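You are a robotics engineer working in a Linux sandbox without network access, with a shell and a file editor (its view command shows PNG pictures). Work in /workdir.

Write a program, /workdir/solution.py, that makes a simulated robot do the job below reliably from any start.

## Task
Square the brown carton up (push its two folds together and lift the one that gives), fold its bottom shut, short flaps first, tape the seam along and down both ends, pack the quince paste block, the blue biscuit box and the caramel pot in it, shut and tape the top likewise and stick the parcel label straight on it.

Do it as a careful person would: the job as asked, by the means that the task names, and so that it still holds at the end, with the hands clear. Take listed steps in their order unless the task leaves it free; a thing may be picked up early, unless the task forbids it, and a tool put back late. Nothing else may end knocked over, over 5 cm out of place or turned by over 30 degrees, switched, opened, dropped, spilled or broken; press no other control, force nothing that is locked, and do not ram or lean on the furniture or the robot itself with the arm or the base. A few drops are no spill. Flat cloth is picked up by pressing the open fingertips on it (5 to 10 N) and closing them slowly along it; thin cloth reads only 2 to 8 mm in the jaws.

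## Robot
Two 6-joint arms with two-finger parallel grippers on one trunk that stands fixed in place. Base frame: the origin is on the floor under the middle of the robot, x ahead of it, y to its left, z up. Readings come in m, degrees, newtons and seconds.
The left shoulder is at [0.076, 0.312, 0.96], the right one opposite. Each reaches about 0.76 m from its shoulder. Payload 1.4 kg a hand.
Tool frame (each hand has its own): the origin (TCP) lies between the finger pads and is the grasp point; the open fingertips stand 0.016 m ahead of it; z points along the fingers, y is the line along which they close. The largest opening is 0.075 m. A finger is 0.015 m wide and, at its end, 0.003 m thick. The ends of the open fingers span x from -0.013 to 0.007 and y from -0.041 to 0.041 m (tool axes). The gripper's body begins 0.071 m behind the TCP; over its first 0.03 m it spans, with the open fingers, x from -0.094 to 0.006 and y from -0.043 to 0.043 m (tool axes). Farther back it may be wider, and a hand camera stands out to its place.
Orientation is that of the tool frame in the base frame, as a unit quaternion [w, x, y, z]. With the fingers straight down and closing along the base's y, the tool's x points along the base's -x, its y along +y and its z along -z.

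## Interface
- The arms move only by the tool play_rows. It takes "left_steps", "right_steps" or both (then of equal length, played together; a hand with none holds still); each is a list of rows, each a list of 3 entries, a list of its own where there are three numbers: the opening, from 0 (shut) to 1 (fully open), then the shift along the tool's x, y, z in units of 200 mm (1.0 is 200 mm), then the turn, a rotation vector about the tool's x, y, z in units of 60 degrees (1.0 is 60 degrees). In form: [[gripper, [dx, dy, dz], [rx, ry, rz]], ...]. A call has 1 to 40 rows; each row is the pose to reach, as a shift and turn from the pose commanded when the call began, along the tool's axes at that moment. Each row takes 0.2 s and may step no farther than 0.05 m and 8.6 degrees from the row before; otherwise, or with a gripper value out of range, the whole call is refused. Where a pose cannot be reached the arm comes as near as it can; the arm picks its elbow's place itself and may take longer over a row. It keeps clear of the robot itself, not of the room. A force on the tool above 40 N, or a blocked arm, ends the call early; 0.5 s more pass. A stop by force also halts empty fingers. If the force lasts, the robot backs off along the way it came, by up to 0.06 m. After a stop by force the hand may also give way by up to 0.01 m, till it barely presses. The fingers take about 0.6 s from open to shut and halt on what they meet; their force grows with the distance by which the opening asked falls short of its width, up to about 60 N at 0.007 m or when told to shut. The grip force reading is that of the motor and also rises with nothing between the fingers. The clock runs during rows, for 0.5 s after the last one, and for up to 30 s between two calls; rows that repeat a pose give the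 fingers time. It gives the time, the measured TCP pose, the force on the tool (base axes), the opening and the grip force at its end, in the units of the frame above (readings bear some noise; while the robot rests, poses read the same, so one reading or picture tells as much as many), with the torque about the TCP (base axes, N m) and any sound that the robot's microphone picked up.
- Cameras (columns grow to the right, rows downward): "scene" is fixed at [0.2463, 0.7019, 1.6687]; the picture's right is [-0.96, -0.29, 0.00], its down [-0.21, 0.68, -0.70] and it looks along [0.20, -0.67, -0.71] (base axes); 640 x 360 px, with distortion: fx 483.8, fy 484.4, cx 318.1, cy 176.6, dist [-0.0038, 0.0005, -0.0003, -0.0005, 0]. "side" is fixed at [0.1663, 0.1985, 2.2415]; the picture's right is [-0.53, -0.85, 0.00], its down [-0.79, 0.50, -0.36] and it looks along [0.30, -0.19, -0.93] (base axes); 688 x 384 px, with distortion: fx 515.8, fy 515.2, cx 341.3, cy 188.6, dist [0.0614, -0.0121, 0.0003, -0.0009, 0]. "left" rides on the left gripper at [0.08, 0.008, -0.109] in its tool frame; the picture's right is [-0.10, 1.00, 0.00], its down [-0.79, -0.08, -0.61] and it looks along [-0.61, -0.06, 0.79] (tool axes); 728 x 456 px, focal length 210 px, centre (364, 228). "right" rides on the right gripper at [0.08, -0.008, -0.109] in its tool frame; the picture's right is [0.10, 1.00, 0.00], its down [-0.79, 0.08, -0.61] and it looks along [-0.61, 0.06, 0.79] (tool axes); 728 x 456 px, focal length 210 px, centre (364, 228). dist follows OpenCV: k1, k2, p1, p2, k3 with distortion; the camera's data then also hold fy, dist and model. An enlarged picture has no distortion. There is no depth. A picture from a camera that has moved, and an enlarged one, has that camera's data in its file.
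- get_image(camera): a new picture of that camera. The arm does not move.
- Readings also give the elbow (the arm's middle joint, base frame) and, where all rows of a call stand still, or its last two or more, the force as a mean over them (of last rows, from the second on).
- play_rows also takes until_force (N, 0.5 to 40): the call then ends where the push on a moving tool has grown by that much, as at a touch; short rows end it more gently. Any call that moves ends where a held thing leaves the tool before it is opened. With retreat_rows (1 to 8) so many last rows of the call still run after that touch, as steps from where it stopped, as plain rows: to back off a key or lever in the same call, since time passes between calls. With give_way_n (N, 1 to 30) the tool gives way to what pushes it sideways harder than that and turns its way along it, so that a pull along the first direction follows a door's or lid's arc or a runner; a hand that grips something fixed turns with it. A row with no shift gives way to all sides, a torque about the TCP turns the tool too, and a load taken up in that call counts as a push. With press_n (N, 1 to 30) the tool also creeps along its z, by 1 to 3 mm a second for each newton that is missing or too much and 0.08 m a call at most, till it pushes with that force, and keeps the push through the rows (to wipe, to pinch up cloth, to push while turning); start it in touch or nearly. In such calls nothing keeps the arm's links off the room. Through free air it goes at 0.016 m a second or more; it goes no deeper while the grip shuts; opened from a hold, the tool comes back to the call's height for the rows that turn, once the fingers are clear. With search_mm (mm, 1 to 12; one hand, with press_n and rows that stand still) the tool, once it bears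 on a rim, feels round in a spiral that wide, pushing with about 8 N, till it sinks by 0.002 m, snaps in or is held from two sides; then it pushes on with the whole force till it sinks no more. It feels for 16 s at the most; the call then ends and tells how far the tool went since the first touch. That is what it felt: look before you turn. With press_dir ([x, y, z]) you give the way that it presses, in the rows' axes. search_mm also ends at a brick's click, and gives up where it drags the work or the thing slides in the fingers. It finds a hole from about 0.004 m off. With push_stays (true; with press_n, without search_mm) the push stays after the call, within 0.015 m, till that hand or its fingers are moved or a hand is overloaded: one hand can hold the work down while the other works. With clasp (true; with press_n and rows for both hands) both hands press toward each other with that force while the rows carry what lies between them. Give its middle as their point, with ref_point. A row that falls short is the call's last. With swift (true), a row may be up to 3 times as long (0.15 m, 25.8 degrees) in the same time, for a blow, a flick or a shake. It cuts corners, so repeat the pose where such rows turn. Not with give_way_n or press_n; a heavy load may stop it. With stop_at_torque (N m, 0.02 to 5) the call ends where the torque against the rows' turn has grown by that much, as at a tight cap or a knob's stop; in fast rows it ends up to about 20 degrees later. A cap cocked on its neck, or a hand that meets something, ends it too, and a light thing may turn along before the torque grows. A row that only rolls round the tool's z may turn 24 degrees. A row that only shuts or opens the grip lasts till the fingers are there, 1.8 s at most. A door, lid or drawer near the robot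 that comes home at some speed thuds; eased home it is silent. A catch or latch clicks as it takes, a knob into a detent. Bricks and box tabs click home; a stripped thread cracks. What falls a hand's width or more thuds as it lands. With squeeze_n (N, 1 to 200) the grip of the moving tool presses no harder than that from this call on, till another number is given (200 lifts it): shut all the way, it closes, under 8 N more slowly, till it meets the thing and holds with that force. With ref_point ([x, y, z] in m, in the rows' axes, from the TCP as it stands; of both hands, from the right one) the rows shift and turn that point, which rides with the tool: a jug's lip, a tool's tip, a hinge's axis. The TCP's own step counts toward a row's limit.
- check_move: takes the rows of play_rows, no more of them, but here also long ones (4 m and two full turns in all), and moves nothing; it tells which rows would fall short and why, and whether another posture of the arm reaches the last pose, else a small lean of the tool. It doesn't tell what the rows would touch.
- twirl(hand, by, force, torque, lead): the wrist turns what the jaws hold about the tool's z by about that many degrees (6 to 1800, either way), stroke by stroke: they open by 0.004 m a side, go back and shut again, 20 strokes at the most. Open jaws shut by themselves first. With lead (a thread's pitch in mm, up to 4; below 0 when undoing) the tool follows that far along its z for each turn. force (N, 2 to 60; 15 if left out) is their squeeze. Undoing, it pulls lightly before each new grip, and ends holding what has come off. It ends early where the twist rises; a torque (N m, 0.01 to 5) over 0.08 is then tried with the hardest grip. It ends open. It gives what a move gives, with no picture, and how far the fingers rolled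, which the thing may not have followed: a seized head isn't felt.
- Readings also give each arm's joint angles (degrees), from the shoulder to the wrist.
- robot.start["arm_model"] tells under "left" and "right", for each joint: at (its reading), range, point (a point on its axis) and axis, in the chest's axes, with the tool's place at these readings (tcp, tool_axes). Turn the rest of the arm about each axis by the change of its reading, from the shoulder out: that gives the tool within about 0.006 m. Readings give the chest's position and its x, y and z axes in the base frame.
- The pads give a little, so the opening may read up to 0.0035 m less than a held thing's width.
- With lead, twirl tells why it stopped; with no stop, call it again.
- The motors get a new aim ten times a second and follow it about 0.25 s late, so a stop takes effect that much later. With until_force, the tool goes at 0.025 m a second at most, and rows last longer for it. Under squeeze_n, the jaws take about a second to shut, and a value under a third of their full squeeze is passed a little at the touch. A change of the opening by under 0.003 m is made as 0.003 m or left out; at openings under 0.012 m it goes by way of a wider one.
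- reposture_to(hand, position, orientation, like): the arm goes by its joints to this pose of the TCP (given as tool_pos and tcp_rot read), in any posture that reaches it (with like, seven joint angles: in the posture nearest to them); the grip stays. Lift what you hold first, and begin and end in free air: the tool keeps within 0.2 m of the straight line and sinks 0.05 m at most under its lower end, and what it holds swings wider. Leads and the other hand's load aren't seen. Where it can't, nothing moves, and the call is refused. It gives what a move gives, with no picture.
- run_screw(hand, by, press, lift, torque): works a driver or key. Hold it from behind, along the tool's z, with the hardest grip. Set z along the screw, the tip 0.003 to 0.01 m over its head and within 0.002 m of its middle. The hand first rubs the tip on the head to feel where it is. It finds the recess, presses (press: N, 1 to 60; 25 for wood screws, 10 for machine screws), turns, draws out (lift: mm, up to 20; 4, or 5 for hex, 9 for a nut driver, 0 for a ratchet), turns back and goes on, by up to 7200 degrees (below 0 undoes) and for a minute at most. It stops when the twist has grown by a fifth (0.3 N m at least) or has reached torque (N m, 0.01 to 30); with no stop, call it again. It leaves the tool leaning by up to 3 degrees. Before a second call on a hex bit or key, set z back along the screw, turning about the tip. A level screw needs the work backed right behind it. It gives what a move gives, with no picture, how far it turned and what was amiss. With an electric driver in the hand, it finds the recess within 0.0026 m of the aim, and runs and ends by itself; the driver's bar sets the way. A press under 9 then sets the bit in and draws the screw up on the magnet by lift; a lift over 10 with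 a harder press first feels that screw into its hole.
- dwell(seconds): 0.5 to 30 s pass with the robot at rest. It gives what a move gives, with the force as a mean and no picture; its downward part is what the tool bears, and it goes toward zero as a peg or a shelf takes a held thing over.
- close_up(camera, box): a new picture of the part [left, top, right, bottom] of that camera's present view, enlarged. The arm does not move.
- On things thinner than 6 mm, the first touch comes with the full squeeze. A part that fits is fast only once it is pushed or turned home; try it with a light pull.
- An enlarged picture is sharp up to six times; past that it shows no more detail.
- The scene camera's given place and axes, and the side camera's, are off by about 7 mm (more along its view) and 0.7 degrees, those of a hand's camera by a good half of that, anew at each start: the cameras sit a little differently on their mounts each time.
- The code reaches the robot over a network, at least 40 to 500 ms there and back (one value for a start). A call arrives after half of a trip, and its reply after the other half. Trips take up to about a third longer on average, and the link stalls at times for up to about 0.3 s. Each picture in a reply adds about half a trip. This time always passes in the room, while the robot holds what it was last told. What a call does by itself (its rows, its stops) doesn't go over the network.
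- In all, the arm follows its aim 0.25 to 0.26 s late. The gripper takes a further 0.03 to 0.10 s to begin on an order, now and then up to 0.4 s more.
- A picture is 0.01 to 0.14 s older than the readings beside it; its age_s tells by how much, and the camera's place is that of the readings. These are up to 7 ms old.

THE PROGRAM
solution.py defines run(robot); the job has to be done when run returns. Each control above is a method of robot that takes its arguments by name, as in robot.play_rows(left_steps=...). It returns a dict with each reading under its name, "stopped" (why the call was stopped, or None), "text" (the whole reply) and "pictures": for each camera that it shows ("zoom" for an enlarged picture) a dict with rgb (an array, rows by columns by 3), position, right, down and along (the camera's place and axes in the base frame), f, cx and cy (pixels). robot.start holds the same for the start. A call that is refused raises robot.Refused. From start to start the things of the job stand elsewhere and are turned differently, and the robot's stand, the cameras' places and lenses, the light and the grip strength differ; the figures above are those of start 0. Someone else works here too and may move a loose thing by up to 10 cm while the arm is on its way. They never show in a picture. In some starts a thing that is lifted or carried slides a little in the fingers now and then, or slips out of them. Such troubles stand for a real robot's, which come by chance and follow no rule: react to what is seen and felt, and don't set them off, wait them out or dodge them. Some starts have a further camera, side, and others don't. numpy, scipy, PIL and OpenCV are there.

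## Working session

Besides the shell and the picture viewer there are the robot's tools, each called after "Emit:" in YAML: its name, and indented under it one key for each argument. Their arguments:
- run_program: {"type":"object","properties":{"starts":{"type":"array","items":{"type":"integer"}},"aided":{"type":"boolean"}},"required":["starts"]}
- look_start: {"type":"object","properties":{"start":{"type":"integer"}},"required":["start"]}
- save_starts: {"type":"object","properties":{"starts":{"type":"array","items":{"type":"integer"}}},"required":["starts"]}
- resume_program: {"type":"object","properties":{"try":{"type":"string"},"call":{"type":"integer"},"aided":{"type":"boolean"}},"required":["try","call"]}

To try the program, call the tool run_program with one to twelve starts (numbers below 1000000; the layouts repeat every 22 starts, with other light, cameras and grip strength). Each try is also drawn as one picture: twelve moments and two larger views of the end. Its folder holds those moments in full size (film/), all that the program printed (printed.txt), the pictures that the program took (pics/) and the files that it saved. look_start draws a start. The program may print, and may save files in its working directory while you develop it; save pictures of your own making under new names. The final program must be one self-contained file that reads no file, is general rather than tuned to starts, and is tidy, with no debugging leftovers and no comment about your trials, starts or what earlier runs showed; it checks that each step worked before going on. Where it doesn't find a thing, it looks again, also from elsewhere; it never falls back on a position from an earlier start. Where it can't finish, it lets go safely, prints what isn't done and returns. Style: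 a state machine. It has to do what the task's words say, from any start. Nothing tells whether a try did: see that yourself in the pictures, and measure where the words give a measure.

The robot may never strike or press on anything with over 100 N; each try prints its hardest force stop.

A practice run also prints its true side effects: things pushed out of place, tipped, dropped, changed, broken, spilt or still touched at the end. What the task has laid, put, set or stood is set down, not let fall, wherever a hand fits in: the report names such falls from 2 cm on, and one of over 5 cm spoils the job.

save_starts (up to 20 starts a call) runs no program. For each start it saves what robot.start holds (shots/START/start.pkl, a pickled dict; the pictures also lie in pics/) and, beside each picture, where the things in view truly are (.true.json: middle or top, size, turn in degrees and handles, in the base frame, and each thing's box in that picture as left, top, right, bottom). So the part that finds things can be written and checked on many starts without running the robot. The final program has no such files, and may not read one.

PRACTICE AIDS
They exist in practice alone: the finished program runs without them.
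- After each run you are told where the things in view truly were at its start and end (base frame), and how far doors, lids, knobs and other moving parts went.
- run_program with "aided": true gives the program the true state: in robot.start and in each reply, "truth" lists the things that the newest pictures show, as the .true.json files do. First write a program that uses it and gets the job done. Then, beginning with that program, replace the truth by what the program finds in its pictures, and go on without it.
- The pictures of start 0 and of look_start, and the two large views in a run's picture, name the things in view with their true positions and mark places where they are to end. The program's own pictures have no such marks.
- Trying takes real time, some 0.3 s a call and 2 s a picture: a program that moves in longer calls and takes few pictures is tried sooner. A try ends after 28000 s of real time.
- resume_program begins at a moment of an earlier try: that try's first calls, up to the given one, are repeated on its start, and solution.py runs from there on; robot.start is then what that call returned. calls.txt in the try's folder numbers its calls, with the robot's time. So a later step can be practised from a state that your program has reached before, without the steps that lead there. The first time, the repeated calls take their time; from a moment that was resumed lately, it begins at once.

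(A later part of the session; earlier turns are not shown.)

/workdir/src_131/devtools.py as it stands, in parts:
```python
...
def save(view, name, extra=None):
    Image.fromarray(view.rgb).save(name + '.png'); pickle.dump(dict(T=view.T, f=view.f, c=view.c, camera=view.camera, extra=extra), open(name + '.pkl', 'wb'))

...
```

View /tmp/m.png

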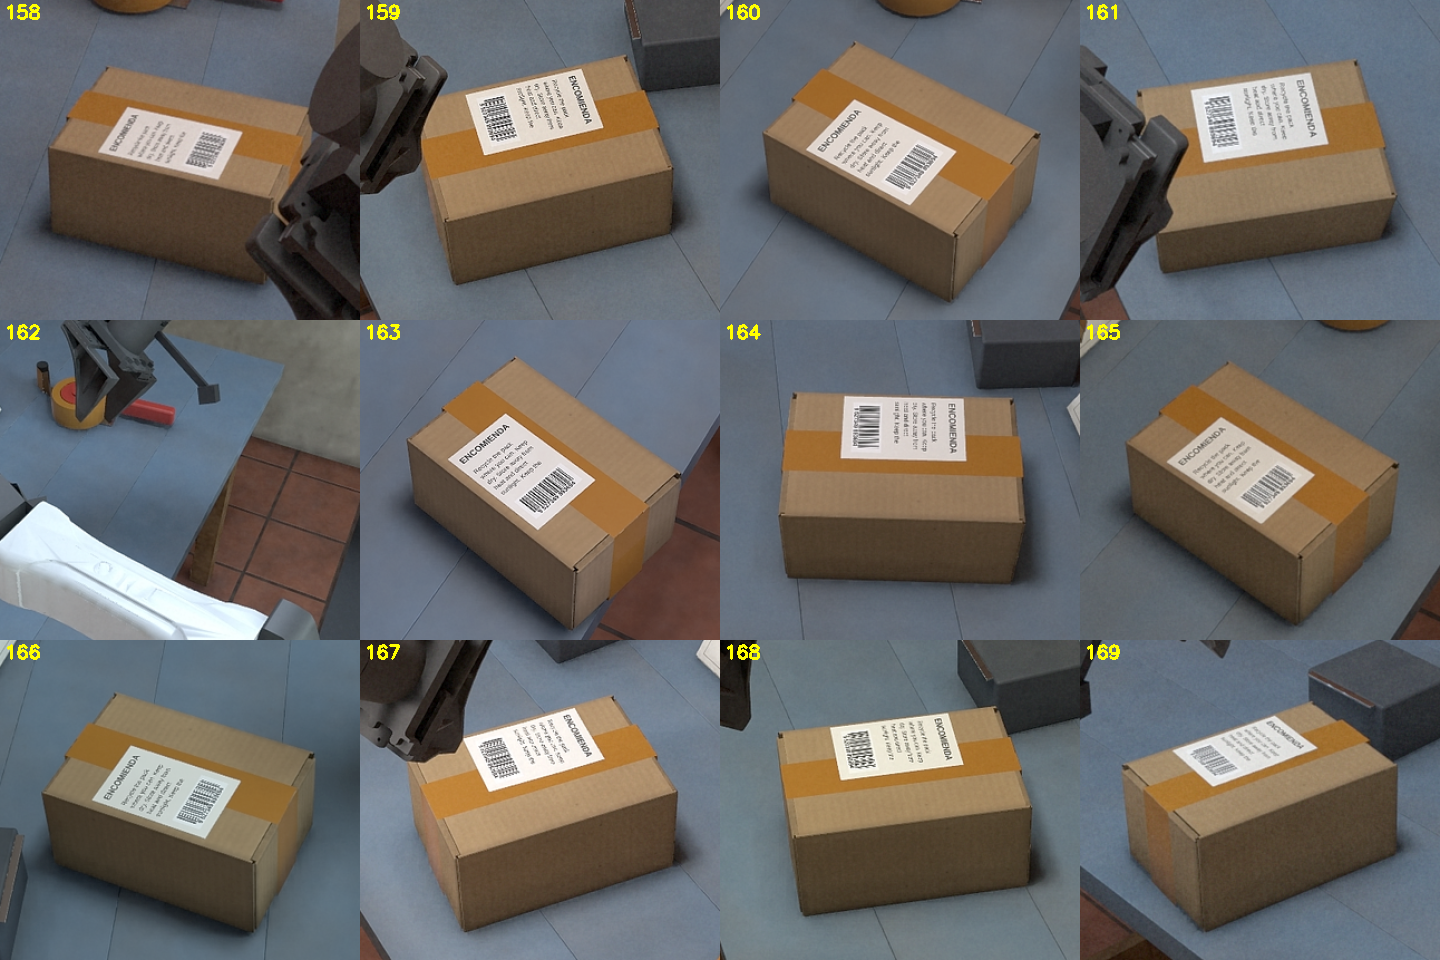

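```bash
cd /workdir/runs/133_start162; ls film; ls pics | grep png | tr '\n' ' ' | cut -c1-3000; echo; cat calls.txt | sed -n 250,345p | tr '\n' ';'
```

```text
00_0s.png
01_40s.png
02_91s.png
03_136s.png
04_206s.png
05_369s.png
06_500s.png
07_661s.png
08_791s.png
09_975s.png
10_1203s.png
11_1444s.png
000_left.png 000_right.png 000_scene.png 000_side.png 004_scene.png 005_right.png 006_left.png 007_side.png 009_right.png 010_left.png 013_right.png 014_left.png 016_right.png 017_left.png 020_right.png 021_left.png 023_right.png 024_left.png 027_scene.png 028_right.png 029_left.png 030_side.png 032_right.png 033_left.png 036_right.png 037_left.png 040_right.png 041_left.png 045_left.png 050_left.png 057_left.png 065_left.png 068_left.png 071_left.png 077_left.png 084_left.png 087_zoom.png 088_left.png 094_scene.png 095_right.png 096_left.png 097_side.png 101_zoom.png 102_left.png 107_scene.png 108_right.png 109_left.png 110_side.png 113_zoom.png 114_left.png 119_scene.png 120_right.png 121_left.png 122_side.png 125_zoom.png 126_left.png 131_scene.png 132_right.png 133_left.png 134_side.png 137_zoom.png 138_left.png 143_scene.png 144_right.png 145_left.png 146_side.png 149_zoom.png 150_left.png 155_scene.png 156_right.png 157_left.png 158_side.png 161_left.png 164_left.png 170_left.png 178_left.png 180_zoom.png 181_left.png 182_right.png 184_zoom.png 185_left.png 186_right.png 191_zoom.png 192_left.png 193_right.png 195_zoom.png 196_left.png 197_right.png 214_zoom.png 215_left.png 216_right.png 218_zoom.png 219_left.png 220_right.png 234_zoom.png 235_left.png 236_right.png 238_zoom.png 239_right.png 248_zoom.png 249_left.png 250_right.png 252_zoom.png 253_left.png 254_right.png 276_zoom.png 277_left.png 278_right.png 280_zoom.png 281_right.png 302_zoom.png 303_left.png 304_right.png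 305_zoom.png 306_left.png 307_right.png 310_right.png 315_right.png 318_scene.png 319_right.png 320_left.png 321_side.png 324_right.png 327_right.png 331_right.png 333_right.png 335_zoom.png 336_left.png 342_right.png 364_right.png 371_right.png 388_right.png 396_zoom.png 397_left.png 398_right.png 400_right.png 403_right.png 408_right.png 410_right.png 412_zoom.png 413_left.png 421_right.png 443_right.png 450_right.png 467_right.png 474_zoom.png 475_left.png 476_right.png 477_zoom.png 478_left.png 479_right.png 482_right.png 487_right.png 490_scene.png 491_right.png 492_left.png 493_side.png 496_right.png 500_right.png 505_right.png 507_right.png 509_zoom.png 510_left.png 517_right.png 537_right.png 545_right.png 561_right.png 568_zoom.png 569_left.png 570_right.png 572_zoom.png 573_left.png 574_right.png 583_zoom.png 584_left.png 585_right.png 587_right.png 591_right.png 598_right.png 600_right.png 602_zoom.png 603_left.png 610_right.png 621_right.png 628_zoom.png 629_left.png 630_right.png 631_zoom.png 632_left.png 633_right.png 636_zoom.png 637_left.png 638_right.png 640_zoom.png 641_left.png 642_right.png 644_zoom.png 645_left.png 646_right.png 658_zoom.png 659_left.png 660_right.png 661_zoom.png 662_left.png 663_right.png 665_zoom.png 666_left.png 667_right.png 669_zoom.png 670_left.png 671_right.png 673_zoom.png 674_left.png 675_right.png 687_zoom.png 688_left.png 689_right.png 690_zoom.png 691_left.png 692_right.png 694_zoom.png 695_left.png 696_right.png 698_

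250 420.3 s play_rows;251 426.2 s play_rows;252 427.0 s play_rows;253 430.5 s play_rows;254 434.3 s play_rows;255 435.1 s play_rows;256 436.1 s play_rows;257 436.9 s play_rows;258 441.3 s play_rows;259 443.5 s play_rows;260 444.7 s play_rows;261 447.8 s play_rows;262 451.2 s play_rows;263 454.8 s dwell;264 460.1 s play_rows;265 464.1 s play_rows;266 464.2 s close_up;267 464.4 s get_image;268 464.5 s get_image;269 464.9 s close_up;270 465.1 s get_image;271 465.2 s get_image;272 490.4 s play_rows;273 490.5 s get_image;274 491.8 s play_rows;275 492.6 s play_rows;276 493.8 s play_rows;277 494.6 s play_rows;278 494.7 s get_image;279 496.4 s play_rows;280 499.4 s play_rows;281 499.6 s get_image;282 499.7 s get_image;283 499.9 s get_image;284 500.1 s get_image;285 501.0 s play_rows;286 504.4 s play_rows;287 504.5 s get_image;288 505.8 s play_rows;289 506.6 s play_rows;290 506.7 s get_image;291 508.3 s play_rows;292 509.8 s play_rows;293 513.3 s play_rows;294 513.4 s get_image;295 517.5 s play_rows;296 517.6 s get_image;297 521.6 s play_rows;298 521.7 s close_up;299 521.8 s get_image;300 523.4 s play_rows;301 524.2 s play_rows;302 531.7 s play_rows;303 534.9 s play_rows;304 535.0 s get_image;305 536.4 s play_rows;306 538.3 s play_rows;307 539.3 s play_rows;308 540.5 s play_rows;309 541.7 s play_rows;310 543.6 s play_rows;311 544.8 s play_rows;312 546.2 s play_rows;313 548.0 s play_rows;314 550.1 s play_rows;315 550.9 s play_rows;316 552.7 s play_rows;317 553.7 s play_rows;318 555.1 s play_rows;319 558.6 s play_rows;320 559.4 s play_rows;321 560.2 s play_rows;322 561.4 s play_rows;323 566.9 s play_rows;324 571.7 s play_rows;325 571.8 s get_image;326 575.3 s play_rows;327 577.7 s play_rows;328 580.1 s play_rows;329 582.5 s play_rows;330 584.4 s play_rows;331 587.0 s play_rows;332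 587.1 s get_image;333 589.0 s play_rows;334 591.5 s play_rows;335 593.5 s play_rows;336 594.5 s play_rows;337 595.5 s play_rows;338 596.5 s play_rows;339 597.6 s play_rows;340 599.2 s dwell;341 600.0 s reposture_to;342 601.0 s play_rows;343 605.6 s play_rows;344 607.8 s play_rows;345 610.4 s play_rows;
```

```bash
cd /workdir/src; cat z_job.py; cat mk.py; cat x8.py
```

```text
# ================================================================ the job


MILESTONES = ("squared", "bottom taped", *PACKING, "top taped", "labelled")
WITH_GOODS = ("clear", "bring", "pack", "recover")


class Job:
    """The state machine. A working state does one step; "inspect" then looks at the carton and names the next state."""

    def __init__(self, robot):
        self.rig = Rig(robot)
        self.scene = Scene(self.rig)
        self.done = []
        self.spot = self.taping_spot = None     # where the carton is to go next, and where it is taped
        self.tries = collections.Counter()

    def work(self, state="survey"):
        while state != "finished" and self.tried(state) < 6:
            self.tries[state, len(self.done)] += 1
            try:
                state = getattr(self, state)() or "inspect"
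            except (Trouble, self.rig.robot.Refused) as trouble:
                print(f"{state}: {trouble}")
                self.let_go()
                state = "survey" if state == "survey" else "recover" if state in WITH_GOODS else "inspect"
        missing = [f"{step} packed" if step in GOODS else step for step in MILESTONES if step not in self.done]
        print("The job is done." if state == "finished" else f"Given up at '{state}'. Not done: {', '.join(missing)}.")

    def tried(self, state):
        return self.tries[state, len(self.done)]

    def forget(self, *states):
        for state in states:
            self.tries[state, len(self.done)] = 0

    def at_spot(self, spot, state):
        """This state, or first the one that brings the folded carton to the spot for it."""
        self.spot = spot
        return state if near(self.scene.box, spot, 0.027, 8) or self.tried("shove") > min(self.tried(state) + 2, 4) else "shove"

    def reach(self, milestone):
        if milestone not in self.done:
            self.done.append(milestone)

    def let_go(self):
        """Takes the hands off the work, the upper one first; what they carry goes back to its place."""
        rig = self.rig
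        rig.wait(1)
        for h in sorted(HANDS, key=lambda h: -apply(rig.tool(h), WRIST_IN_TOOL)[2]):
            put_back = self.scene.put_back[h] if rig.opening(h) > 0.015 else None
            here = rig.tool(h)
            try:
                rig.cmd[h] = rig.order(h, here) if put_back else here
                rig.sync(h)
                if put_back:
                    rig.move(h, rig.order(h, shifted(here, max(0.03, 1.0 - here[2, 3]) * Z)), step=0.015)
                    put_back()
                else:
                    rig.jaws(**{h: min(0.075, rig.opening(h) + 0.015)})
                    back = shifted(here @ pose(-0.06 * Z), 0.02 * Z)
                    rig.move(h, *[rig.eased(h, shifted(back, s * max(0.0, 1.02 - back[2, 3]) * Z)) for s in (0, 0.3, 0.6, 1)], step=0.015)
                self.scene.home(h)
            except (Trouble, rig.robot.Refused) as trouble:
                print(f"letting go: {trouble}")
            self.scene.put_back[h] = rig.load[h] = None

    # ---- states that look

    def survey(self):
        self.scene.survey(POSTURES)
        self.scene.home()
        for name in (*GOODS, GUN, LABEL):
            if name not in self.scene.places:
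                self.scene.seek(name)
        return "clear"

    def inspect(self):
        scene = self.scene
        views = scene.find_carton()
        self.forget("inspect")
        if scene.box is None:
            if not all(out_of_way(scene, name, scene.places[name]) for name in GOODS):
                return "clear"
            if scene.tube[3] > (86 if self.tried("square") < 3 else 78):
                return "stand"
            return "square" if near(scene.tube, opening_spot(scene), *((0.025, 8) if lies_flat(scene) else (0.15, 20))) else "drag"
        self.reach("squared")
        end = "bottom" if scene.legs else "top"
        if scene.gun_away:
            return "return_gun"
        if scene.box[6] > 41:
            if f"{end} taped" not in self.done:
                if not (self.tried("tape") and taped(scene, views)):
                    return self.at_spot(self.taping_spot, "tape")
                self.reach(f"{end} taped")
            if scene.legs:
                roomy = vec(packing_spot(scene)[0] + 0.01, -0.15, -8)
                return self.at_spot(roomy, "turn") if turning_hold(scene) > 0.015 else "turn"
            if not label_on_top(scene, views):
                return self.at_spot(labelling_spot(scene), "label")
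            return "finished" if "labelled" in self.done else "smooth"
        if scene.box[4] > 41:
            return "second_flap"
        if not near(scene.box, packing_spot(scene), 0.025, 10):
            return "place"
        if not scene.legs and self.unpacked():
            if "flared" not in self.done:
                return "flare"
            name = self.unpacked()[0]
            return "bring" if name in scene.places and not ready(scene, name, scene.places[name]) else "pack"
        barred = not scene.legs or max(scene.box[[4, 6]]) > 5 or self.tried("first_flaps")
        if barred and not half_folded(scene) and self.tried("spread") <= self.tried("first_flaps"):
            return "spread"
        return "first_flaps"

    def recover(self):
        """Finds the goods again. One that is gone from the table after the hand was over the open carton has fallen in."""
        scene = self.scene
        over_carton = not scene.legs and norm(self.rig.tool("left")[:2, 3] - scene.box[:2]) < 0.2
        for name in self.unpacked():
            try:
                scene.seek(name, ON_SIDE.get(name, name))
            except Trouble:
                if not over_carton or name != self.unpacked()[0]:
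                    raise
                scene.places.pop(name, None)
        for name, look in ON_SIDE.items():
            if look in scene.places:
                lay_flat(scene, name)
                return "recover"
        return "inspect"

    # ---- states that work

    def clear(self):
        clear_table(self.scene)

    def drag(self):
        drag_flat(self.scene)

    def square(self):
        square_up(self.scene)

    def stand(self):
        stand_up(self.scene)

    def place(self):
        shift_open_carton(self.scene, packing_spot(self.scene))

    def spread(self):
        spread_long_flaps(self.scene)

    def flare(self):
        flare_short_flaps(self.scene)
        self.reach("flared")

    def first_flaps(self):
        fold_first_flaps(self.scene)

    def second_flap(self):
        self.taping_spot = taping_spot(self.scene)
        carry_by_flap(self.scene, self.taping_spot, flap_pinch(self.scene.box[6]))
        fold_second_long_flap(self.scene)

    def shove(self):
        shove(self.scene, self.spot)

    def tape(self):
        tape_seam(self.scene)

    def return_gun(self):
        if return_gun(self.scene):
            self.forget("return_gun", "shove")
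            return "inspect"
        self.spot = spot_off_gun(self.scene)
        if near(self.scene.box, self.spot, 0.01, 5):
            raise Trouble("the gun is out of reach")
        return "shove"

    def turn(self):
        turn_over(self.scene)

    def unpacked(self):
        return [name for name in PACKING if name not in self.done]

    def bring(self):
        make_ready(self.scene, self.unpacked()[0])

    def pack(self):
        name = self.unpacked()[0]
        pack(self.scene, name)
        self.reach(name)

    def label(self):
        stick_label(self.scene)

    def smooth(self):
        smooth_label(self.scene)
        self.reach("labelled")


def run(robot):
    Job(robot).work()
import zlib, sys, pickle, base64, glob, os, io
exp=sys.argv[1]; res=''
if len(sys.argv)>2:
    a=sys.argv[2].split(':'); run=glob.glob(f'/workdir/runs/{int(a[0]):03d}_'+('start'+a[1] if len(a)>1 else '*'))[0]
    m=pickle.load(open(run+'/marks.pkl','rb'))[sys.argv[3]]
    res=base64.b64encode(m).decode()
    class U(pickle.Unpickler):
        def find_class(s,mod,name):
            try: return super().find_class(mod,name)
            except Exception: return type(name,(),{})
    print('try',os.path.basename(run),'call',U(io.BytesIO(zlib.decompress(m))).load()['n'])
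os.chdir('/workdir/src')
s=''.join(open(p).read() for p in sorted(glob.glob('?_*.py')))
if exp!='final': s+=open('devtools.py').read()+f'\nRESUME={res!r}\n'+open(exp).read()+'STOP_AT=%r;TRACE=%r\n'%(os.environ.get('STOP','').split(','),os.environ.get('TRACE','').split(','))
else:
    import re
    s=re.sub(r"(?m)^ *(print\('.*|print\(\)|self\.share = .*)\n",'',s)
compile(s,'solution.py','exec')
open('/workdir/solution.py','w').write(s)
import builtins
LOG=open('log.txt','w',buffering=1)
def print(*a,**k): builtins.print(*a,**k,file=LOG)
say=builtins.print
def report(job):
    scene,rig=job.scene,job.rig; th=rig.robot.fresh
    try:
        if scene.box is None: tube_err(scene,'  ',scene.share[0])
        else: box_err(scene,'  ',scene.share[0])
        if scene.share[1]: print('   (wide search %d)'%scene.share[1])
        if scene.box is not None:
            b,z,_=true_box(th,scene.box[2]); F=placed(b[0],b[1],z,b[2])
            if job.done and job.done[-1] in GOODS:
                print('   goods',*[n[0]+fm(1000*apply(inv(F),t['centre']))+'y%.0f t%.0f'%(wrap(t['yaw']-b[2],180),t['tilt']) for n in job.done if n in GOODS for t in [rig.robot.th.get(TRUE_NAME[n])] if t])
            if 'top taped' in job.done and 'parcel label' in th:
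                t=th['parcel label']; print('   true label',fm(1000*apply(inv(F),t['centre'])),'yaw%.0f'%wrap(t['yaw']+90-b[2],180),'tilt',t['tilt'],fm(1000*(vec(*t['foot_top_z'])-z)))
    except Exception as e: print('   report failed',repr(e))
class Stop(Exception): pass
def run(robot):
    scene,rig,extra=begin(robot)
    job=Job.__new__(Job); job.rig,job.scene,job.done,job.tries=rig,scene,[],collections.Counter(); state='survey'; trail=[]
    job.spot=None
    if extra: state,job.done,job.tries=extra[:3]; job.spot=extra[3] if len(extra)>3 else None if scene.box is None else scene.box[:3].copy()
    job.taping_spot=extra[4] if extra and len(extra)>4 else job.spot
    if 'INSPECT' in TRACE: state='inspect'
    if 'S84' in TRACE: scene.box[4:]=0,84,0,84
    if RESUME and abs(robot.start['t']-rig.now['t'])>15:
        rig.note(robot.start); rig.astray=set(HANDS)
        for h in HANDS: rig.sent[h],rig.cmd[h],rig.width[h]=rig.read_pose(h),rig.true_pose(h,rig.joints(h)),rig.opening(h)
        rig.look('scene'); rig.look('left')
        for n in GOODS:
            if n in scene.places and TRUE_NAME[n] in rig.robot.th: scene.places[n]=true_place(rig.robot.th,n)
    tracing=[False]; _play=Rig.play
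    def play(self,*a,**k):
        try: _play(self,*a,**k)
        finally:
            if tracing[0] in ('square','drag','stand') and scene.box is None:
                T,sq,fl=true_carton(rig); F=T@inv(FLAT_TO_TUBE); lf=apply(F,(0,.175,0)); rf=apply(F,vec(0,-.035,CARD)+SHORT*vec(0,-cosd(sq),sind(sq)))
                print('  @%d'%rig.robot.n,'lf',fm(1000*(lf-TABLE*Z)),'yaw%.0f sq%.0f tilt%.0f rz%.0f'%(heading(F[:3,0]),sq,math.degrees(math.acos(min(1,F[2,2]))),1000*(rf[2]-TABLE)),'l',fm(1000*(apply(rig.tool('left'),TIP)-lf)),'r',fm(1000*(apply(rig.tool('right'),TIP)-rf)),'o%.0f'%(1000*rig.opening('right')),*[fm(rig.now[h+'_wrist_force']) for h in HANDS],'lean',*['%.0f'%math.degrees(math.asin(rig.tool(h)[1,2])) for h in HANDS])
            elif tracing[0] and scene.box is None:
                n=rig.robot.n; print('  @%d'%n,*[k[0]+fm(true_place(rig.robot.th,k)*(1000,1000,1)) for k in GOODS],fm(1000*apply(rig.tool('left'),STRAIGHT_EDGE)),fm(rig.now['left_wrist_force']))
            if tracing[0]=='turn':
                n=rig.robot.n; rig.zoom(scene.overview,vec(.44,-.1,.9),0.25); T,sq,fl=true_carton(rig)
                print('  @%d'%n,fm(1000*T[:3,3]),fm(T[:3,0],2),*[h[0]+''.join(fm(1000*apply(inv(T)@rig.tool(h),(0,s*rig.opening(h)/2,.016))) for s in (-1,1)) for h in HANDS])
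            elif tracing[0] and scene.box is not None:
                n=rig.robot.n; rig.robot.fresh={}; save_views([rig.zoom(scene.overview,scene.rim()[:3,3],0.17)],'z%03d'%n,dict(rig.robot.fresh))
                try:
                    t,z,tilt=true_box(rig.robot.fresh,scene.box[2]); F=inv(placed(t[0],t[1],z,t[2]))
                    print('  @%d'%n,fm(t*(1000,1000,1,1,1,1,1,1)),'tilt%.0f'%tilt,*[h[0]+fm(1000*apply(F@rig.tool(h),STRAIGHT_EDGE))+'o%.0f'%(1000*rig.opening(h)) for h in HANDS],fm(rig.now['left_wrist_force']))
                except Exception as e: print('  @%d'%n,repr(e))
    Rig.play=play; _go=Rig.go
    def go(self,*st,**k):
        if tracing[0] and 'split' in TRACE:
            m=3 if tracing[0]=='turn' else 1
            for i in range(0,len(st),m): _go(self,*st[i:i+m],**k)
        else: _go(self,*st,**k)
    Rig.go=go
    drops=[t for t in TRACE if t.startswith('D:')]; _tape=tape_seam
    def dropping(scene):
        if not drops:
            if 'ONLY' in TRACE: raise Stop()
            return _tape(scene)
        d=[float(a) for a in drops.pop(0).split(':')[1:]]; job.tries.clear(); print('DROP',d)
        gun=Gun(scene); gun.fetch(); path=rig.swing('right',[gun.order(0.12,0.03,50,aside=-0.15)])
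        rig.play({'right':path[:max(1,int(len(path)*d[0]))]})
        if len(d)>1: rig.move('right',gun.order(d[1],0.075,55,aside=d[4]),gun.order(d[1],d[2],d[3],aside=d[4]))
        rig.jaws(right=0.05); rig.wait(1.5); rig.jaws(right=0); raise Trouble('dropped')
    globals()['tape_seam']=dropping
    def wrap_state(name):
        f=getattr(job,name)
        def g():
            if name=='inspect' and 'inspect' in STOP_AT and trail: raise Stop()
            if name!='inspect':
                tries=job.tries.copy(); tries[name,len(job.done)]-=1
                if scene.overview is not None: mark(scene,'%s%d'%(name,rig.robot.n),(name,job.done,tries,job.spot,job.taping_spot))
                if name in STOP_AT and trail: raise Stop()
                trail.append(name)
            tracing[0]=name in TRACE and name
            try: r=f()
            except (Trouble,robot.Refused) as e:
                trail.append('!%d[%s]'%(rig.robot.n,str(e)[:60])); status(rig,'\n   at trouble'); save_views([rig.look('scene')],'t%03d'%rig.robot.n,dict(rig.robot.th)); show_truth(rig); raise
            if name=='inspect': report(job)
            if name in ('survey','clear','recover'): things(scene,'  ')
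            return r
        setattr(job,name,g)
    for n,f in list(Job.__dict__.items()):
        if callable(f) and n not in ('__init__','work','let_go','unpacked','tried','reach','at_spot','forget'): wrap_state(n)
    try: job.work(state)
    except Stop: pass
    except Exception: traceback.print_exc(file=LOG); trail.append('CRASH')
    if 'PEEK' in TRACE and 'labelled' in job.done:
        try:
            s=np.sign(scene.overview.T[1,3]+0.15)
            for k in range(2):
                shove(scene,vec(0.46,-0.1*s*0-0.05,s*(28,55)[k])); scene.find_carton()
        except Exception as e: print('peek',repr(e)); job.let_go()
        scene.carton_views()
    say(' '.join(t for t in trail if t[0] in '!C') or 'smooth run',len(trail),len(job.done))
```

```bash
cd /workdir/runs/133_start162/pics; python3 -c "
from PIL import Image, ImageDraw
names='335_zoom 342_right 364_right 371_right 396_zoom 398_right 443_right 450_right 474_zoom 545_right 568_zoom 602_zoom'.split()
W,H=480,320
m=Image.new('RGB',(W*4,H*3))
for i,n in enumerate(names):
    im=Image.open(n+'.png').convert('RGB'); im.thumbnail((W,H)); ImageDraw.Draw(im).text((3,3),n,fill='yellow'); m.paste(im,(i%4*W,i//4*H))
m.save('/tmp/m2.png')"
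```

```text
(no output)
```

View /tmp/m2.png

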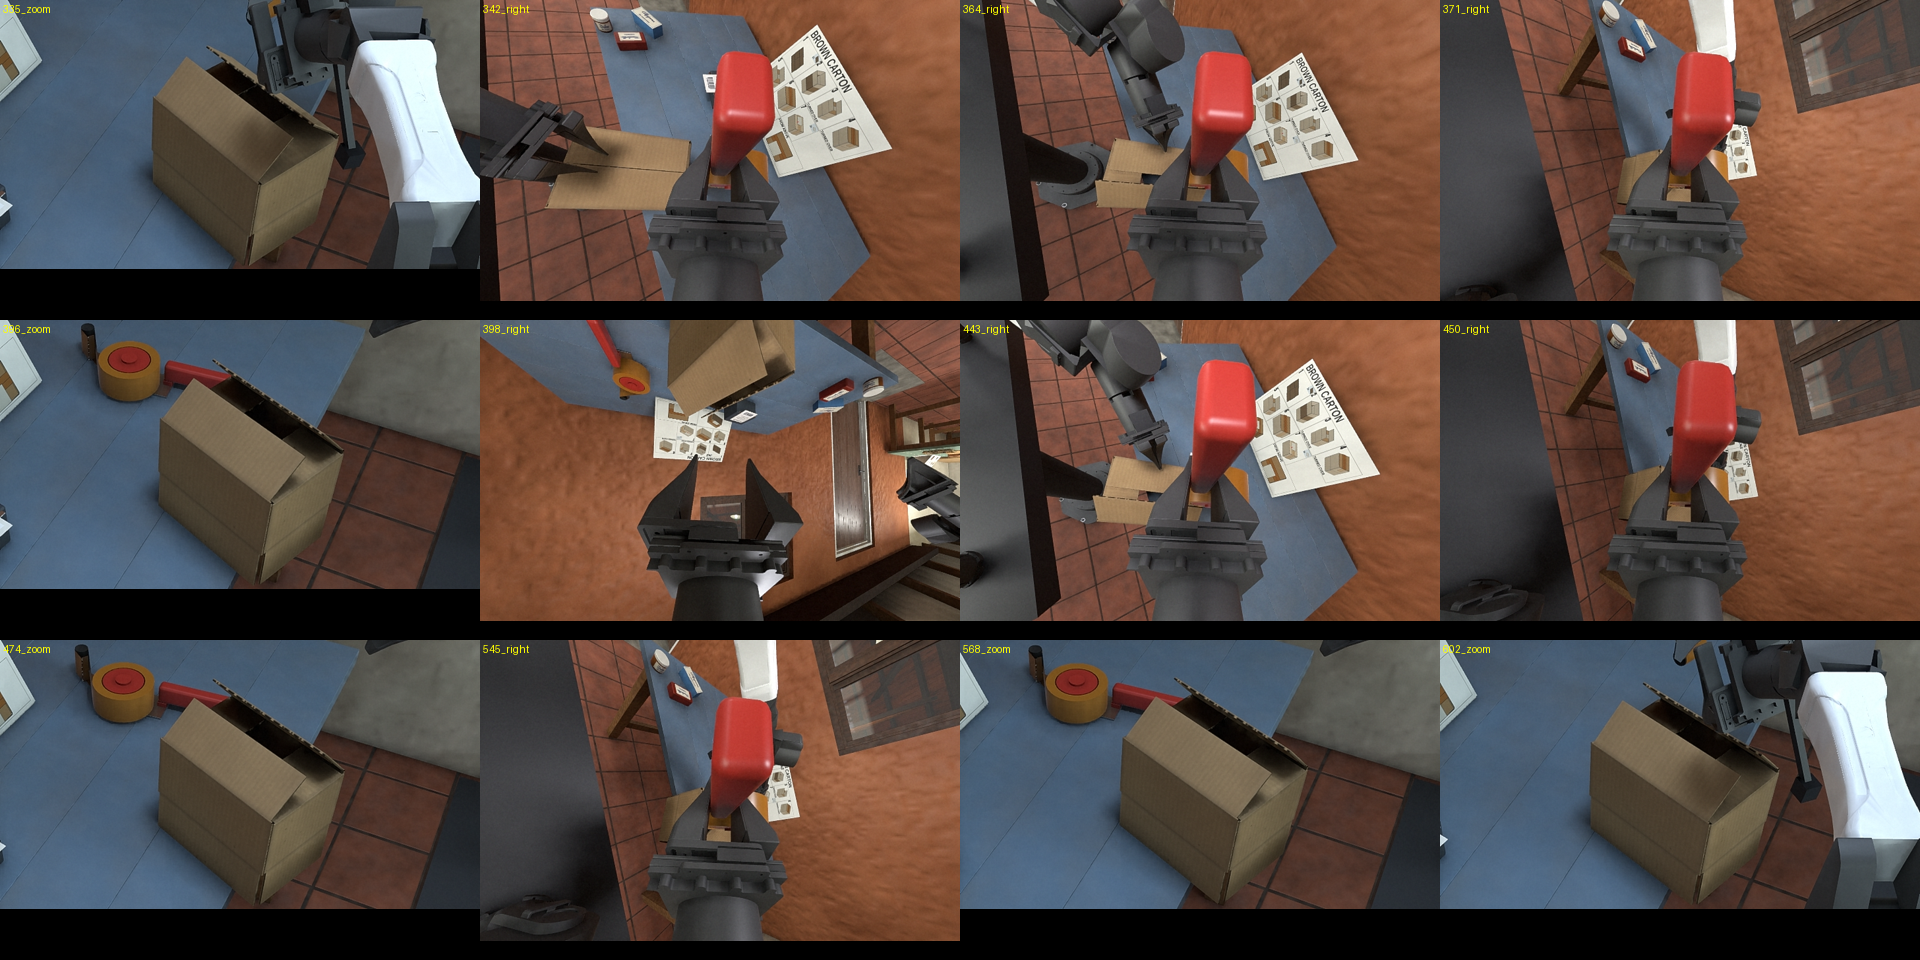

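```bash
cd /workdir/src; STOP=turn python3 mk.py x8.py; cat devtools.py | head -120
```

```text
# ---------------------------------------------------------------- DEV ONLY
import pickle, zlib, base64, copy, traceback, time
from PIL import Image
np.set_printoptions(precision=4, suppress=True, linewidth=200)


class Spy:
    def __init__(self, robot, n):
        self._r = robot; self.n = n; self.start = robot.start; self.Refused = robot.Refused; self.last = None; self.th = {}; self.fresh = {}
    def __getattr__(self, name):
        f = getattr(self._r, name)
        def g(**k):
            r = f(**k); self.n += 1; self.last = r; self.th.update({t['name']: t for t in r.get('truth') or []}); self.fresh.update({t['name']: t for t in r.get('truth') or []} if name in ('get_image', 'close_up') else {})
            extra = [l for l in r['text'].split('\n') if not any(l.startswith(p) for p in ('t:', 'left_', 'right_', 'chest', 'taken', 'left joints allow', 'right joints allow', 'stops so far')) and 'times; it has' not in l and not l.startswith('heard: rip')]
            if extra and name not in ('check_move','reposture_to'): print('   [%d %s]' % (self.n, name), ' | '.join(extra).replace('; the commanded pose is now the measured one','')[:200])
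            return r
        return g

def plain(o):
    return o
SAVED = {}
def mark(scene, name, extra=None):
    rig = scene.rig; keep = rig.robot; rig.robot = None; ov = scene.overview; rgb = ov.rgb; ov.rgb = None; ov.colours = np.zeros(ov.colours.shape, np.uint8)
    SAVED[name] = zlib.compress(pickle.dumps(dict(n=keep.n, rig=rig.__dict__, scene={k: v for k, v in scene.__dict__.items() if k not in ('rig', 'overview')}, ov=ov.__dict__, extra=extra)))
    rig.robot = keep; ov.rgb = rgb
    pickle.dump(SAVED, open('marks.pkl', 'wb'))
    print('MARK', name, 't%.0f' % rig.now.get('t'))

def begin(robot):
    st = pickle.loads(zlib.decompress(base64.b64decode(RESUME))) if RESUME else None
    rig = Rig.__new__(Rig)
    spy = Spy(robot, st['n'] if st else 0)
    scene = Scene(rig)
    if st:
        rig.__dict__.update(st['rig']); rig.robot = spy; scene.__dict__.update(st['scene'])
        scene.overview = View.__new__(View); scene.overview.__dict__.update(st['ov'])
    else:
        rig.__init__(spy)
    return scene, rig, (st['extra'] if st else None)

def save(view, name, extra=None):
    Image.fromarray(view.rgb).save(name + '.png'); pickle.dump(dict(T=view.T, f=view.f, c=view.c, camera=view.camera, extra=extra), open(name + '.pkl', 'wb'))

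def status(rig, tag='', hands=HANDS):
    out = []
    for h in hands:
        T = rig.tool(h); C = rig.cmd[h]
        out.append('%s p%s e%s %.1fd F%s o%.1f' % (h[0].upper(), fm(T[:3, 3] * 1000), fm((T[:3, 3] - C[:3, 3]) * 1000), angle_between(T, C), fm(rig.now[h+'_wrist_force']), rig.opening(h) * 1000))
    print(tag, ' | '.join(out))

def fm(v, d=0):
    return '(' + ','.join(('%.' + str(d) + 'f') % a for a in v) + ')'

def zoom_at(rig, camera, p, half, name=None):
    z = rig.zoom(rig.look(camera), p, half)
    if name: save(z, name)
    return z

def truth(rig):
    return {t['name']: t for t in rig.now.get('truth') or []}

def true_carton(th, square=None):
    if not isinstance(th, dict): th = truth(th)
    for n in ('left', 'right', 'back'):
        t = th.get(f'brown carton {n} wall')
        if t: square = t['now'] if n != 'back' else 180 - t['now']
    if square is None: square = 90
    A, B, fl = [], [], {}
    for n, t in th.items():
        w = n.split()
        if n == 'brown carton': A.append(vec(0, 0, -0.07175)); B.append(t['centre'])
        elif n.endswith('wall'):
            m, _, o, _ = wall_frame(w[2], square); A.append(m + o * CARD / 2); B.append(t['centre'])
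        elif n.endswith('flap'):
            h, _, d, _, _ = flap_frame(w[2], w[3], t['now'], square); A += [h, h + d * FLAP / 2]; B += [t['pivot'], t['centre']]; fl[w[2], w[3]] = t['now']
    A, B = np.array(A), np.array(B)
    if len(A) < 3: return None, square, fl
    R = Rotation.align_vectors(B - B.mean(0), A - A.mean(0))[0].as_matrix()
    T = pose(B.mean(0) - R @ A.mean(0), R)
    true_carton.res = np.abs(apply(T, A) - B).max()
    return T, square, fl

def show_truth(rig, tag=''):
    T, sq, fl = true_carton(rig)
    if T is None: print(tag, 'T: ?'); return
    print(tag, 'T: sq%.1f' % sq, ' '.join('%s%s=%.0f' % (k[0][0], k[1][0], v) for k, v in sorted(fl.items()) if abs(v) > 0.9), 'p' + fm(T[:3, 3] * 1000), 'x' + fm(T[:3, 0], 2), 'y' + fm(T[:3, 1], 2))

def view_pose(rig, hand, target, direction, dist, floor=0.80):
    best = None
    for roll in range(0, 360, 10):
        for off in (0, 10, 20, 28):
            for sw in (-30, -15, 0, 15, 30):
                d = rot(X, sw) @ rot(Y, -off) @ Z
                d0 = unit(direction)
                A = aim(d0, rot(d0, roll) @ unit(np.cross(d0, vec(0.3, 0.5, 0.2))))
                R = A @ aim(d, X).T
                T = pose(vec(*target) - d0 * dist - R @ vec(0.08, 0, -0.109), R)
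                low = min(apply(T, p)[2] for p in [(0, .045, .016), (0, -.045, .016), (-.094, .045, -.07), (-.094, -.045, -.07), (0.1, 0, -0.11)])
                s = min(rig.room(hand, T), 15) - abs(sw) * 0.1 - max(0, floor - low) * 2000
                if best is None or s > best[0]: best = (s, T)
    return best

PAL=np.uint8([(120,0,120),(60,90,130),(200,160,100),(255,255,255),(40,40,40),(255,0,0),(0,0,255),(255,200,0),(0,255,0)])
TRUE_NAME={QUINCE:'quince paste block',BISCUITS:'blue biscuit box',POT:'caramel pot',GUN:'red tape gun',LABEL:'parcel label'}; TRUE_NAME.update({l:TRUE_NAME[n] for n,l in ON_SIDE.items()})
def true_place(th,name):
    if name==FLAT:
        T=true_carton(th)[0]@inv(FLAT_TO_TUBE); return vec(T[0,3],T[1,3],heading(T[:3,0]))
    t=th.get(TRUE_NAME[name])
    return vec(np.nan,np.nan,np.nan) if t is None else vec(*t['centre'][:2],t['yaw']+(90 if name==LABEL else 0))
def wrap3(d,kind): return vec(d[0],d[1],wrap(d[2],kind.period))

def save_views(views, name, extra=None):
    pickle.dump(([dict(v.__dict__) for v in views], extra), open(name + '.pkl', 'wb'))
def things(scene, tag=''):
    th = scene.rig.robot.th
    print(tag, ' '.join('%s%s%s' % (n[0].upper(), fm(p * (1000, 1000, 1)), 'e' + fm(wrap3(p - true_place(th, n), KINDS[n]) * (1000, 1000, n != POT))) for n, p in scene.places.items() if n in GOODS))

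def tube_err(scene, tag, share=None):
    T, sq, fl = true_carton(scene.rig.robot.fresh); F = T @ inv(FLAT_TO_TUBE)
```

Emit:
run_program:
  starts: [162]
  aided: true

```text
start 162: the program ran to its end; ended at 557 s after 345 calls; force stops 0; side effects: none; picture: runs/134_start162/film.png
truly, at the start (base frame, m): brown carton middle [0.541, -0.153, 0.742], turned -90.0 degrees; quince paste block middle [0.768, 0.151, 0.758], turned 88.0 degrees; brown carton inside top [0.496, -0.153, 0.813], turned -90.0 degrees; blue biscuit box middle [0.496, 0.056, 0.761], turned -56.0 degrees; caramel pot middle [0.485, 0.167, 0.764], turned -101.0 degrees; parcel label middle [0.756, -0.034, 0.815], turned -100.0 degrees; brown carton left bottom flap middle [0.458, -0.118, 0.748], turned to 0.0 degrees (shut 90.0, open 0.0); brown carton front bottom flap middle [0.454, -0.153, 0.742], turned to 0.0 degrees (shut 90.0, open 0.0); brown carton back bottom flap middle [0.455, -0.293, 0.751], turned to 0.0 degrees (shut 90.0, open 0.0); brown carton left wall middle [0.541, -0.118, 0.748], turned to 2.0 degrees (shut 90.0, open 0.0); brown carton back wall middle [0.541, -0.293, 0.751], turned to 178.0 degrees (shut 90.0, open 0.0); brown carton left top flap middle [0.623, -0.117, 0.748], turned to 0.0 degrees (shut 90.0, open 0.0); brown carton front top flap middle [0.627, -0.152, 0.742], turned to 0.0 degrees (shut 90.0, open 0.0)
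truly, at the end (base frame, m): brown carton middle [0.479, -0.206, 0.861], turned 155.0 degrees; quince paste block middle [0.51, 0.246, 0.758], turned 179.0 degrees; brown carton inside top [0.448, -0.271, 0.906], turned 155.0 degrees; blue biscuit box middle [0.594, 0.34, 0.761], turned -60.0 degrees; caramel pot middle [0.433, 0.336, 0.764], turned 4.0 degrees; parcel label middle [0.756, -0.034, 0.815], turned -100.0 degrees; brown carton back bottom flap middle [0.432, -0.303, 0.912], turned to 90.3 degrees (shut 90.0, open 0.0); brown carton right bottom flap middle [0.384, -0.24, 0.908], turned to 90.0 degrees (shut 90.0, open 0.0); brown carton back wall middle [0.417, -0.336, 0.861], turned to 90.1 degrees (shut 90.0, open 0.0); brown carton front bottom flap middle [0.463, -0.238, 0.912], turned to 90.3 degrees (shut 90.0, open 0.0); brown carton right wall middle [0.351, -0.225, 0.861], turned to 89.9 degrees (shut 90.0, open 0.0); brown carton left bottom flap middle [0.512, -0.301, 0.908], turned to 90.0 degrees (shut 90.0, open 0.0); brown carton left wall middle [0.544, -0.316, 0.861], turned to 89.9 degrees (shut 90.0, open 0.0); brown carton back top flap middle [0.417, -0.335, 0.775], turned to 0.4 degrees (shut 90.0, open 0.0); brown carton right top flap middle [0.351, -0.225, 0.779], turned to 0.0 degrees (shut 90.0, open 0.0); brown carton front top flap middle [0.478, -0.207, 0.775], turned to 1.5 degrees (shut 90.0, open 0.0)
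truly, parts that move: brown carton left bottom flap turns from 90 (shut) to 0 (open) degrees: 0 at the start, 0 to 118 on the way, 90 at the end; brown carton front bottom flap turns from 90 (shut) to 0 (open) degrees: 0 at the start, -1.6 to 90.4 on the way, 90.3 at the end; brown carton back bottom flap turns from 90 (shut) to 0 (open) degrees: 0 at the start, -11.7 to 90.4 on the way, 90.3 at the end; brown carton left wall turns from 90 (shut) to 0 (open) degrees: 2 at the start, 2 to 135 on the way, 89.9 at the end; brown carton back wall turns from 90 (shut) to 0 (open) degrees: 178 at the start, 45 to 178 on the way, 90.1 at the end; brown carton left top flap turns from 90 (shut) to 0 (open) degrees: 0 at the start, 0 to 3.5 on the way, 1 at the end; brown carton front top flap turns from 90 (shut) to 0 (open) degrees: 0 at the start, -2.4 to 4.2 on the way, 1.5 at the end; brown carton back top flap turns from 90 (shut) to 0 (open) degrees: 0 at the start, -3.3 to 3.6 on the way, 0.4 at the end
smooth run 8 2
```

```bash
cd /workdir/runs/134_start162; cat log.txt | cut -c1-2500; sed -n 225,272p ../133_start162/calls.txt | tr '\n' ';'
```

```text
   B(496,52,-56)e(-0,-4,-0) Q(767,147,-92)e(-1,-4,-0) C(485,164,0)e(0,-3,0)
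MARK clear37 t40
   carry c (430,335,180) 0.02
   grip c (-0,1,3) 0.68 T(-1,-1,2)tilt1
   carry b (590,335,120) 0.02
   grip b (-5,1,-0) 0.72 T(-1,-2,6)tilt1
   draw (0.91,-0.25,-0.33) (-0.25,0.31,-0.92)
   approach quince paste block False (2,-3,-0)
   draw (0.87,-0.36,-0.33) (-0.20,0.33,-0.92)
   approach quince paste block False (1,-2,-1)
   draw (0.82,-0.46,-0.33) (-0.16,0.36,-0.92)
   approach quince paste block False (0,-3,-1)
   draw (0.76,-0.56,-0.33) (-0.12,0.37,-0.92)
   approach quince paste block False (1,-1,-1)
   draw (0.69,-0.65,-0.33) (-0.07,0.38,-0.92)
   approach quince paste block False (1,-3,-0)
   draw (0.54,-0.78,-0.33) (0.01,0.39,-0.92)
   approach quince paste block False (2,-5,0)
   carry q (510,245,180) 0.02
   grip q (-4,1,-3) 0.75 T(-1,-1,-0)tilt1
   C(432,333,-180)e(-1,-3,-0) B(592,338,120)e(-2,-2,-0) Q(511,241,179)e(1,-5,-0)
   tube (542,-229,0,1) e (1,-6,0,-1) tilt0 a0.97
MARK drag160 t212
   confirm (-4,1,-0) 0.92 (-4,1,0) 0.92
   tube (484,-125,2,2) e (1,-5,0,-0) tilt0 a0.91
MARK square170 t230
   confirm (-1,0,-0) 0.71 (-1,0,-0) 0.72
   flat 357.3
   gave 3.7
   lifted 45
   85: 86
   101: 104
   tube (474,-90,1,93) e (1,-5,0,1) tilt0 a0.88
MARK stand190 t288
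   confirm (-1,3,-0) 0.63 (-1,3,-0) 0.63
   box (476,23,88,91,1,-0,0,0) e (1,-4,-0,0,2,-3,-2,3)  a0.95
MARK first_flaps204 t312
   confirm (-0,-1,0) 0.88 (-0,-1,0) 0.89
   shorts (-11,-7)
   box (478,21,88,91,50,86,-0,88) e (0,-3,0,0,0,0,-1,-0)  a0.92
MARK second_flap229 t361
   confirm (0,-0,0) 0.93 (0,-0,0) 0.94
slid (1,4,1)
   box (448,-271,-25,90,48,87,50,87) e (2,-5,0,-1,2,-1,1,-1)  a0.87
MARK tape255 t415
 slid (2.5,1.9,9.5) 9 -23.2 a7 [[66.  6.]] R(473,-83,91)T(468,-81,95,-125,-96,78)
 slid (2.9,0.4,11.1) 9 -21.7 a7 [[68.  5.]] R(126,-151,30)T(124,-151,35,48,1,-1)
   confirm (-2,3,0) 0.85 (-2,3,-0) 0.83
   hold (-54,4,7)
 slid (2.9,0.7,11.1) 9 -21.5 a7 [[71.  2.]] box (1,-0,1) [[82. 35.]] R(140,2,-40)T(141,2,-33,79,0,-1)
 130,-44(131,1,-48)0 120,-44(119,3,-42)1 120,-44(119,0,-41)1 120,-30(118,-1,-29)1 120,-14(118,-1,-14)2 120,-44(119,1,-44)3 120,-30(118,1,-31)3 120,-14(117,-0,-14)4 120,-12(119,-1,-14)4 124,22(124,-1,26)4 97,22(97,0,19)4 95,14(91,-8,7)5 80,14(91,-7,8)5 60,14(77,-1,9)6 45,14(55,-0,8)7 slid (3.2,-0.1,10.7) 9 -21.7 a7 [[73.  2.]] box (2,3,-4) [[36. 25.]] R(53,-3,8)T(54,-3,14,76,0,1)
 20,14(6,2,9)9 -10,14(-20,2,9)11 -40,14(-44,1,9)12 -70,14(-75,-2,7)14 -89,14(-87,-0,9)15 -100,20(-102,4,15)15 slid (3.2,-0.1,10.6) 7 -23.6 a7 [[65.  7.]] box (1,-2,-0) [[20.  2.]] R(-102,8,15)T(-105,6,20,43,1,-1)
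 -129,18(-127,4,21)15 -126,-32(-128,-1,-32)15 -120,-32(-118,-1,-31)15 -120,-32(-117,-1,-32)15 -120,-32(-117,-1,-33)16 -120,-32(-116,-1,-33)16 -120,-16(-116,-1,-21)17 -120,-16(-116,-0,-16)17 -120,-35(-116,4,-26)18 -120,-35(-116,4,-29)18 -120,-35(-116,3,-33)18 -120,-50(-116,1,-47)19   [333 play_rows] heard: snap
 -120,-50(-119,-3,-59)0
   taped (1.0,1.0,1.0,1.0,1.0,1.0,1.0,1.0,1.0,1.0,1.0,1.0)
   box (448,-271,-25,90,90,90,90,90) e (3,-6,0,-1,2,-4,-7,0)  a0.86
MARK turn345 t556
225 369.1 s play_rows;226 369.9 s play_rows;227 370.7 s play_rows;228 376.6 s play_rows;229 379.8 s play_rows;230 380.8 s play_rows;231 381.8 s play_rows;232 385.4 s play_rows;233 388.2 s play_rows;234 389.0 s play_rows;235 392.3 s play_rows;236 393.5 s play_rows;237 397.5 s play_rows;238 400.7 s play_rows;239 404.3 s dwell;240 408.2 s play_rows;241 411.4 s play_rows;242 411.5 s close_up;243 411.7 s get_image;244 411.8 s get_image;245 415.5 s play_rows;246 415.6 s close_up;247 415.7 s get_image;248 417.5 s play_rows;249 418.3 s play_rows;250 420.3 s play_rows;251 426.2 s play_rows;252 427.0 s play_rows;253 430.5 s play_rows;254 434.3 s play_rows;255 435.1 s play_rows;256 436.1 s play_rows;257 436.9 s play_rows;258 441.3 s play_rows;259 443.5 s play_rows;260 444.7 s play_rows;261 447.8 s play_rows;262 451.2 s play_rows;263 454.8 s dwell;264 460.1 s play_rows;265 464.1 s play_rows;266 464.2 s close_up;267 464.4 s get_image;268 464.5 s get_image;269 464.9 s close_up;270 465.1 s get_image;271 465.2 s get_image;272 490.4 s play_rows;
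```

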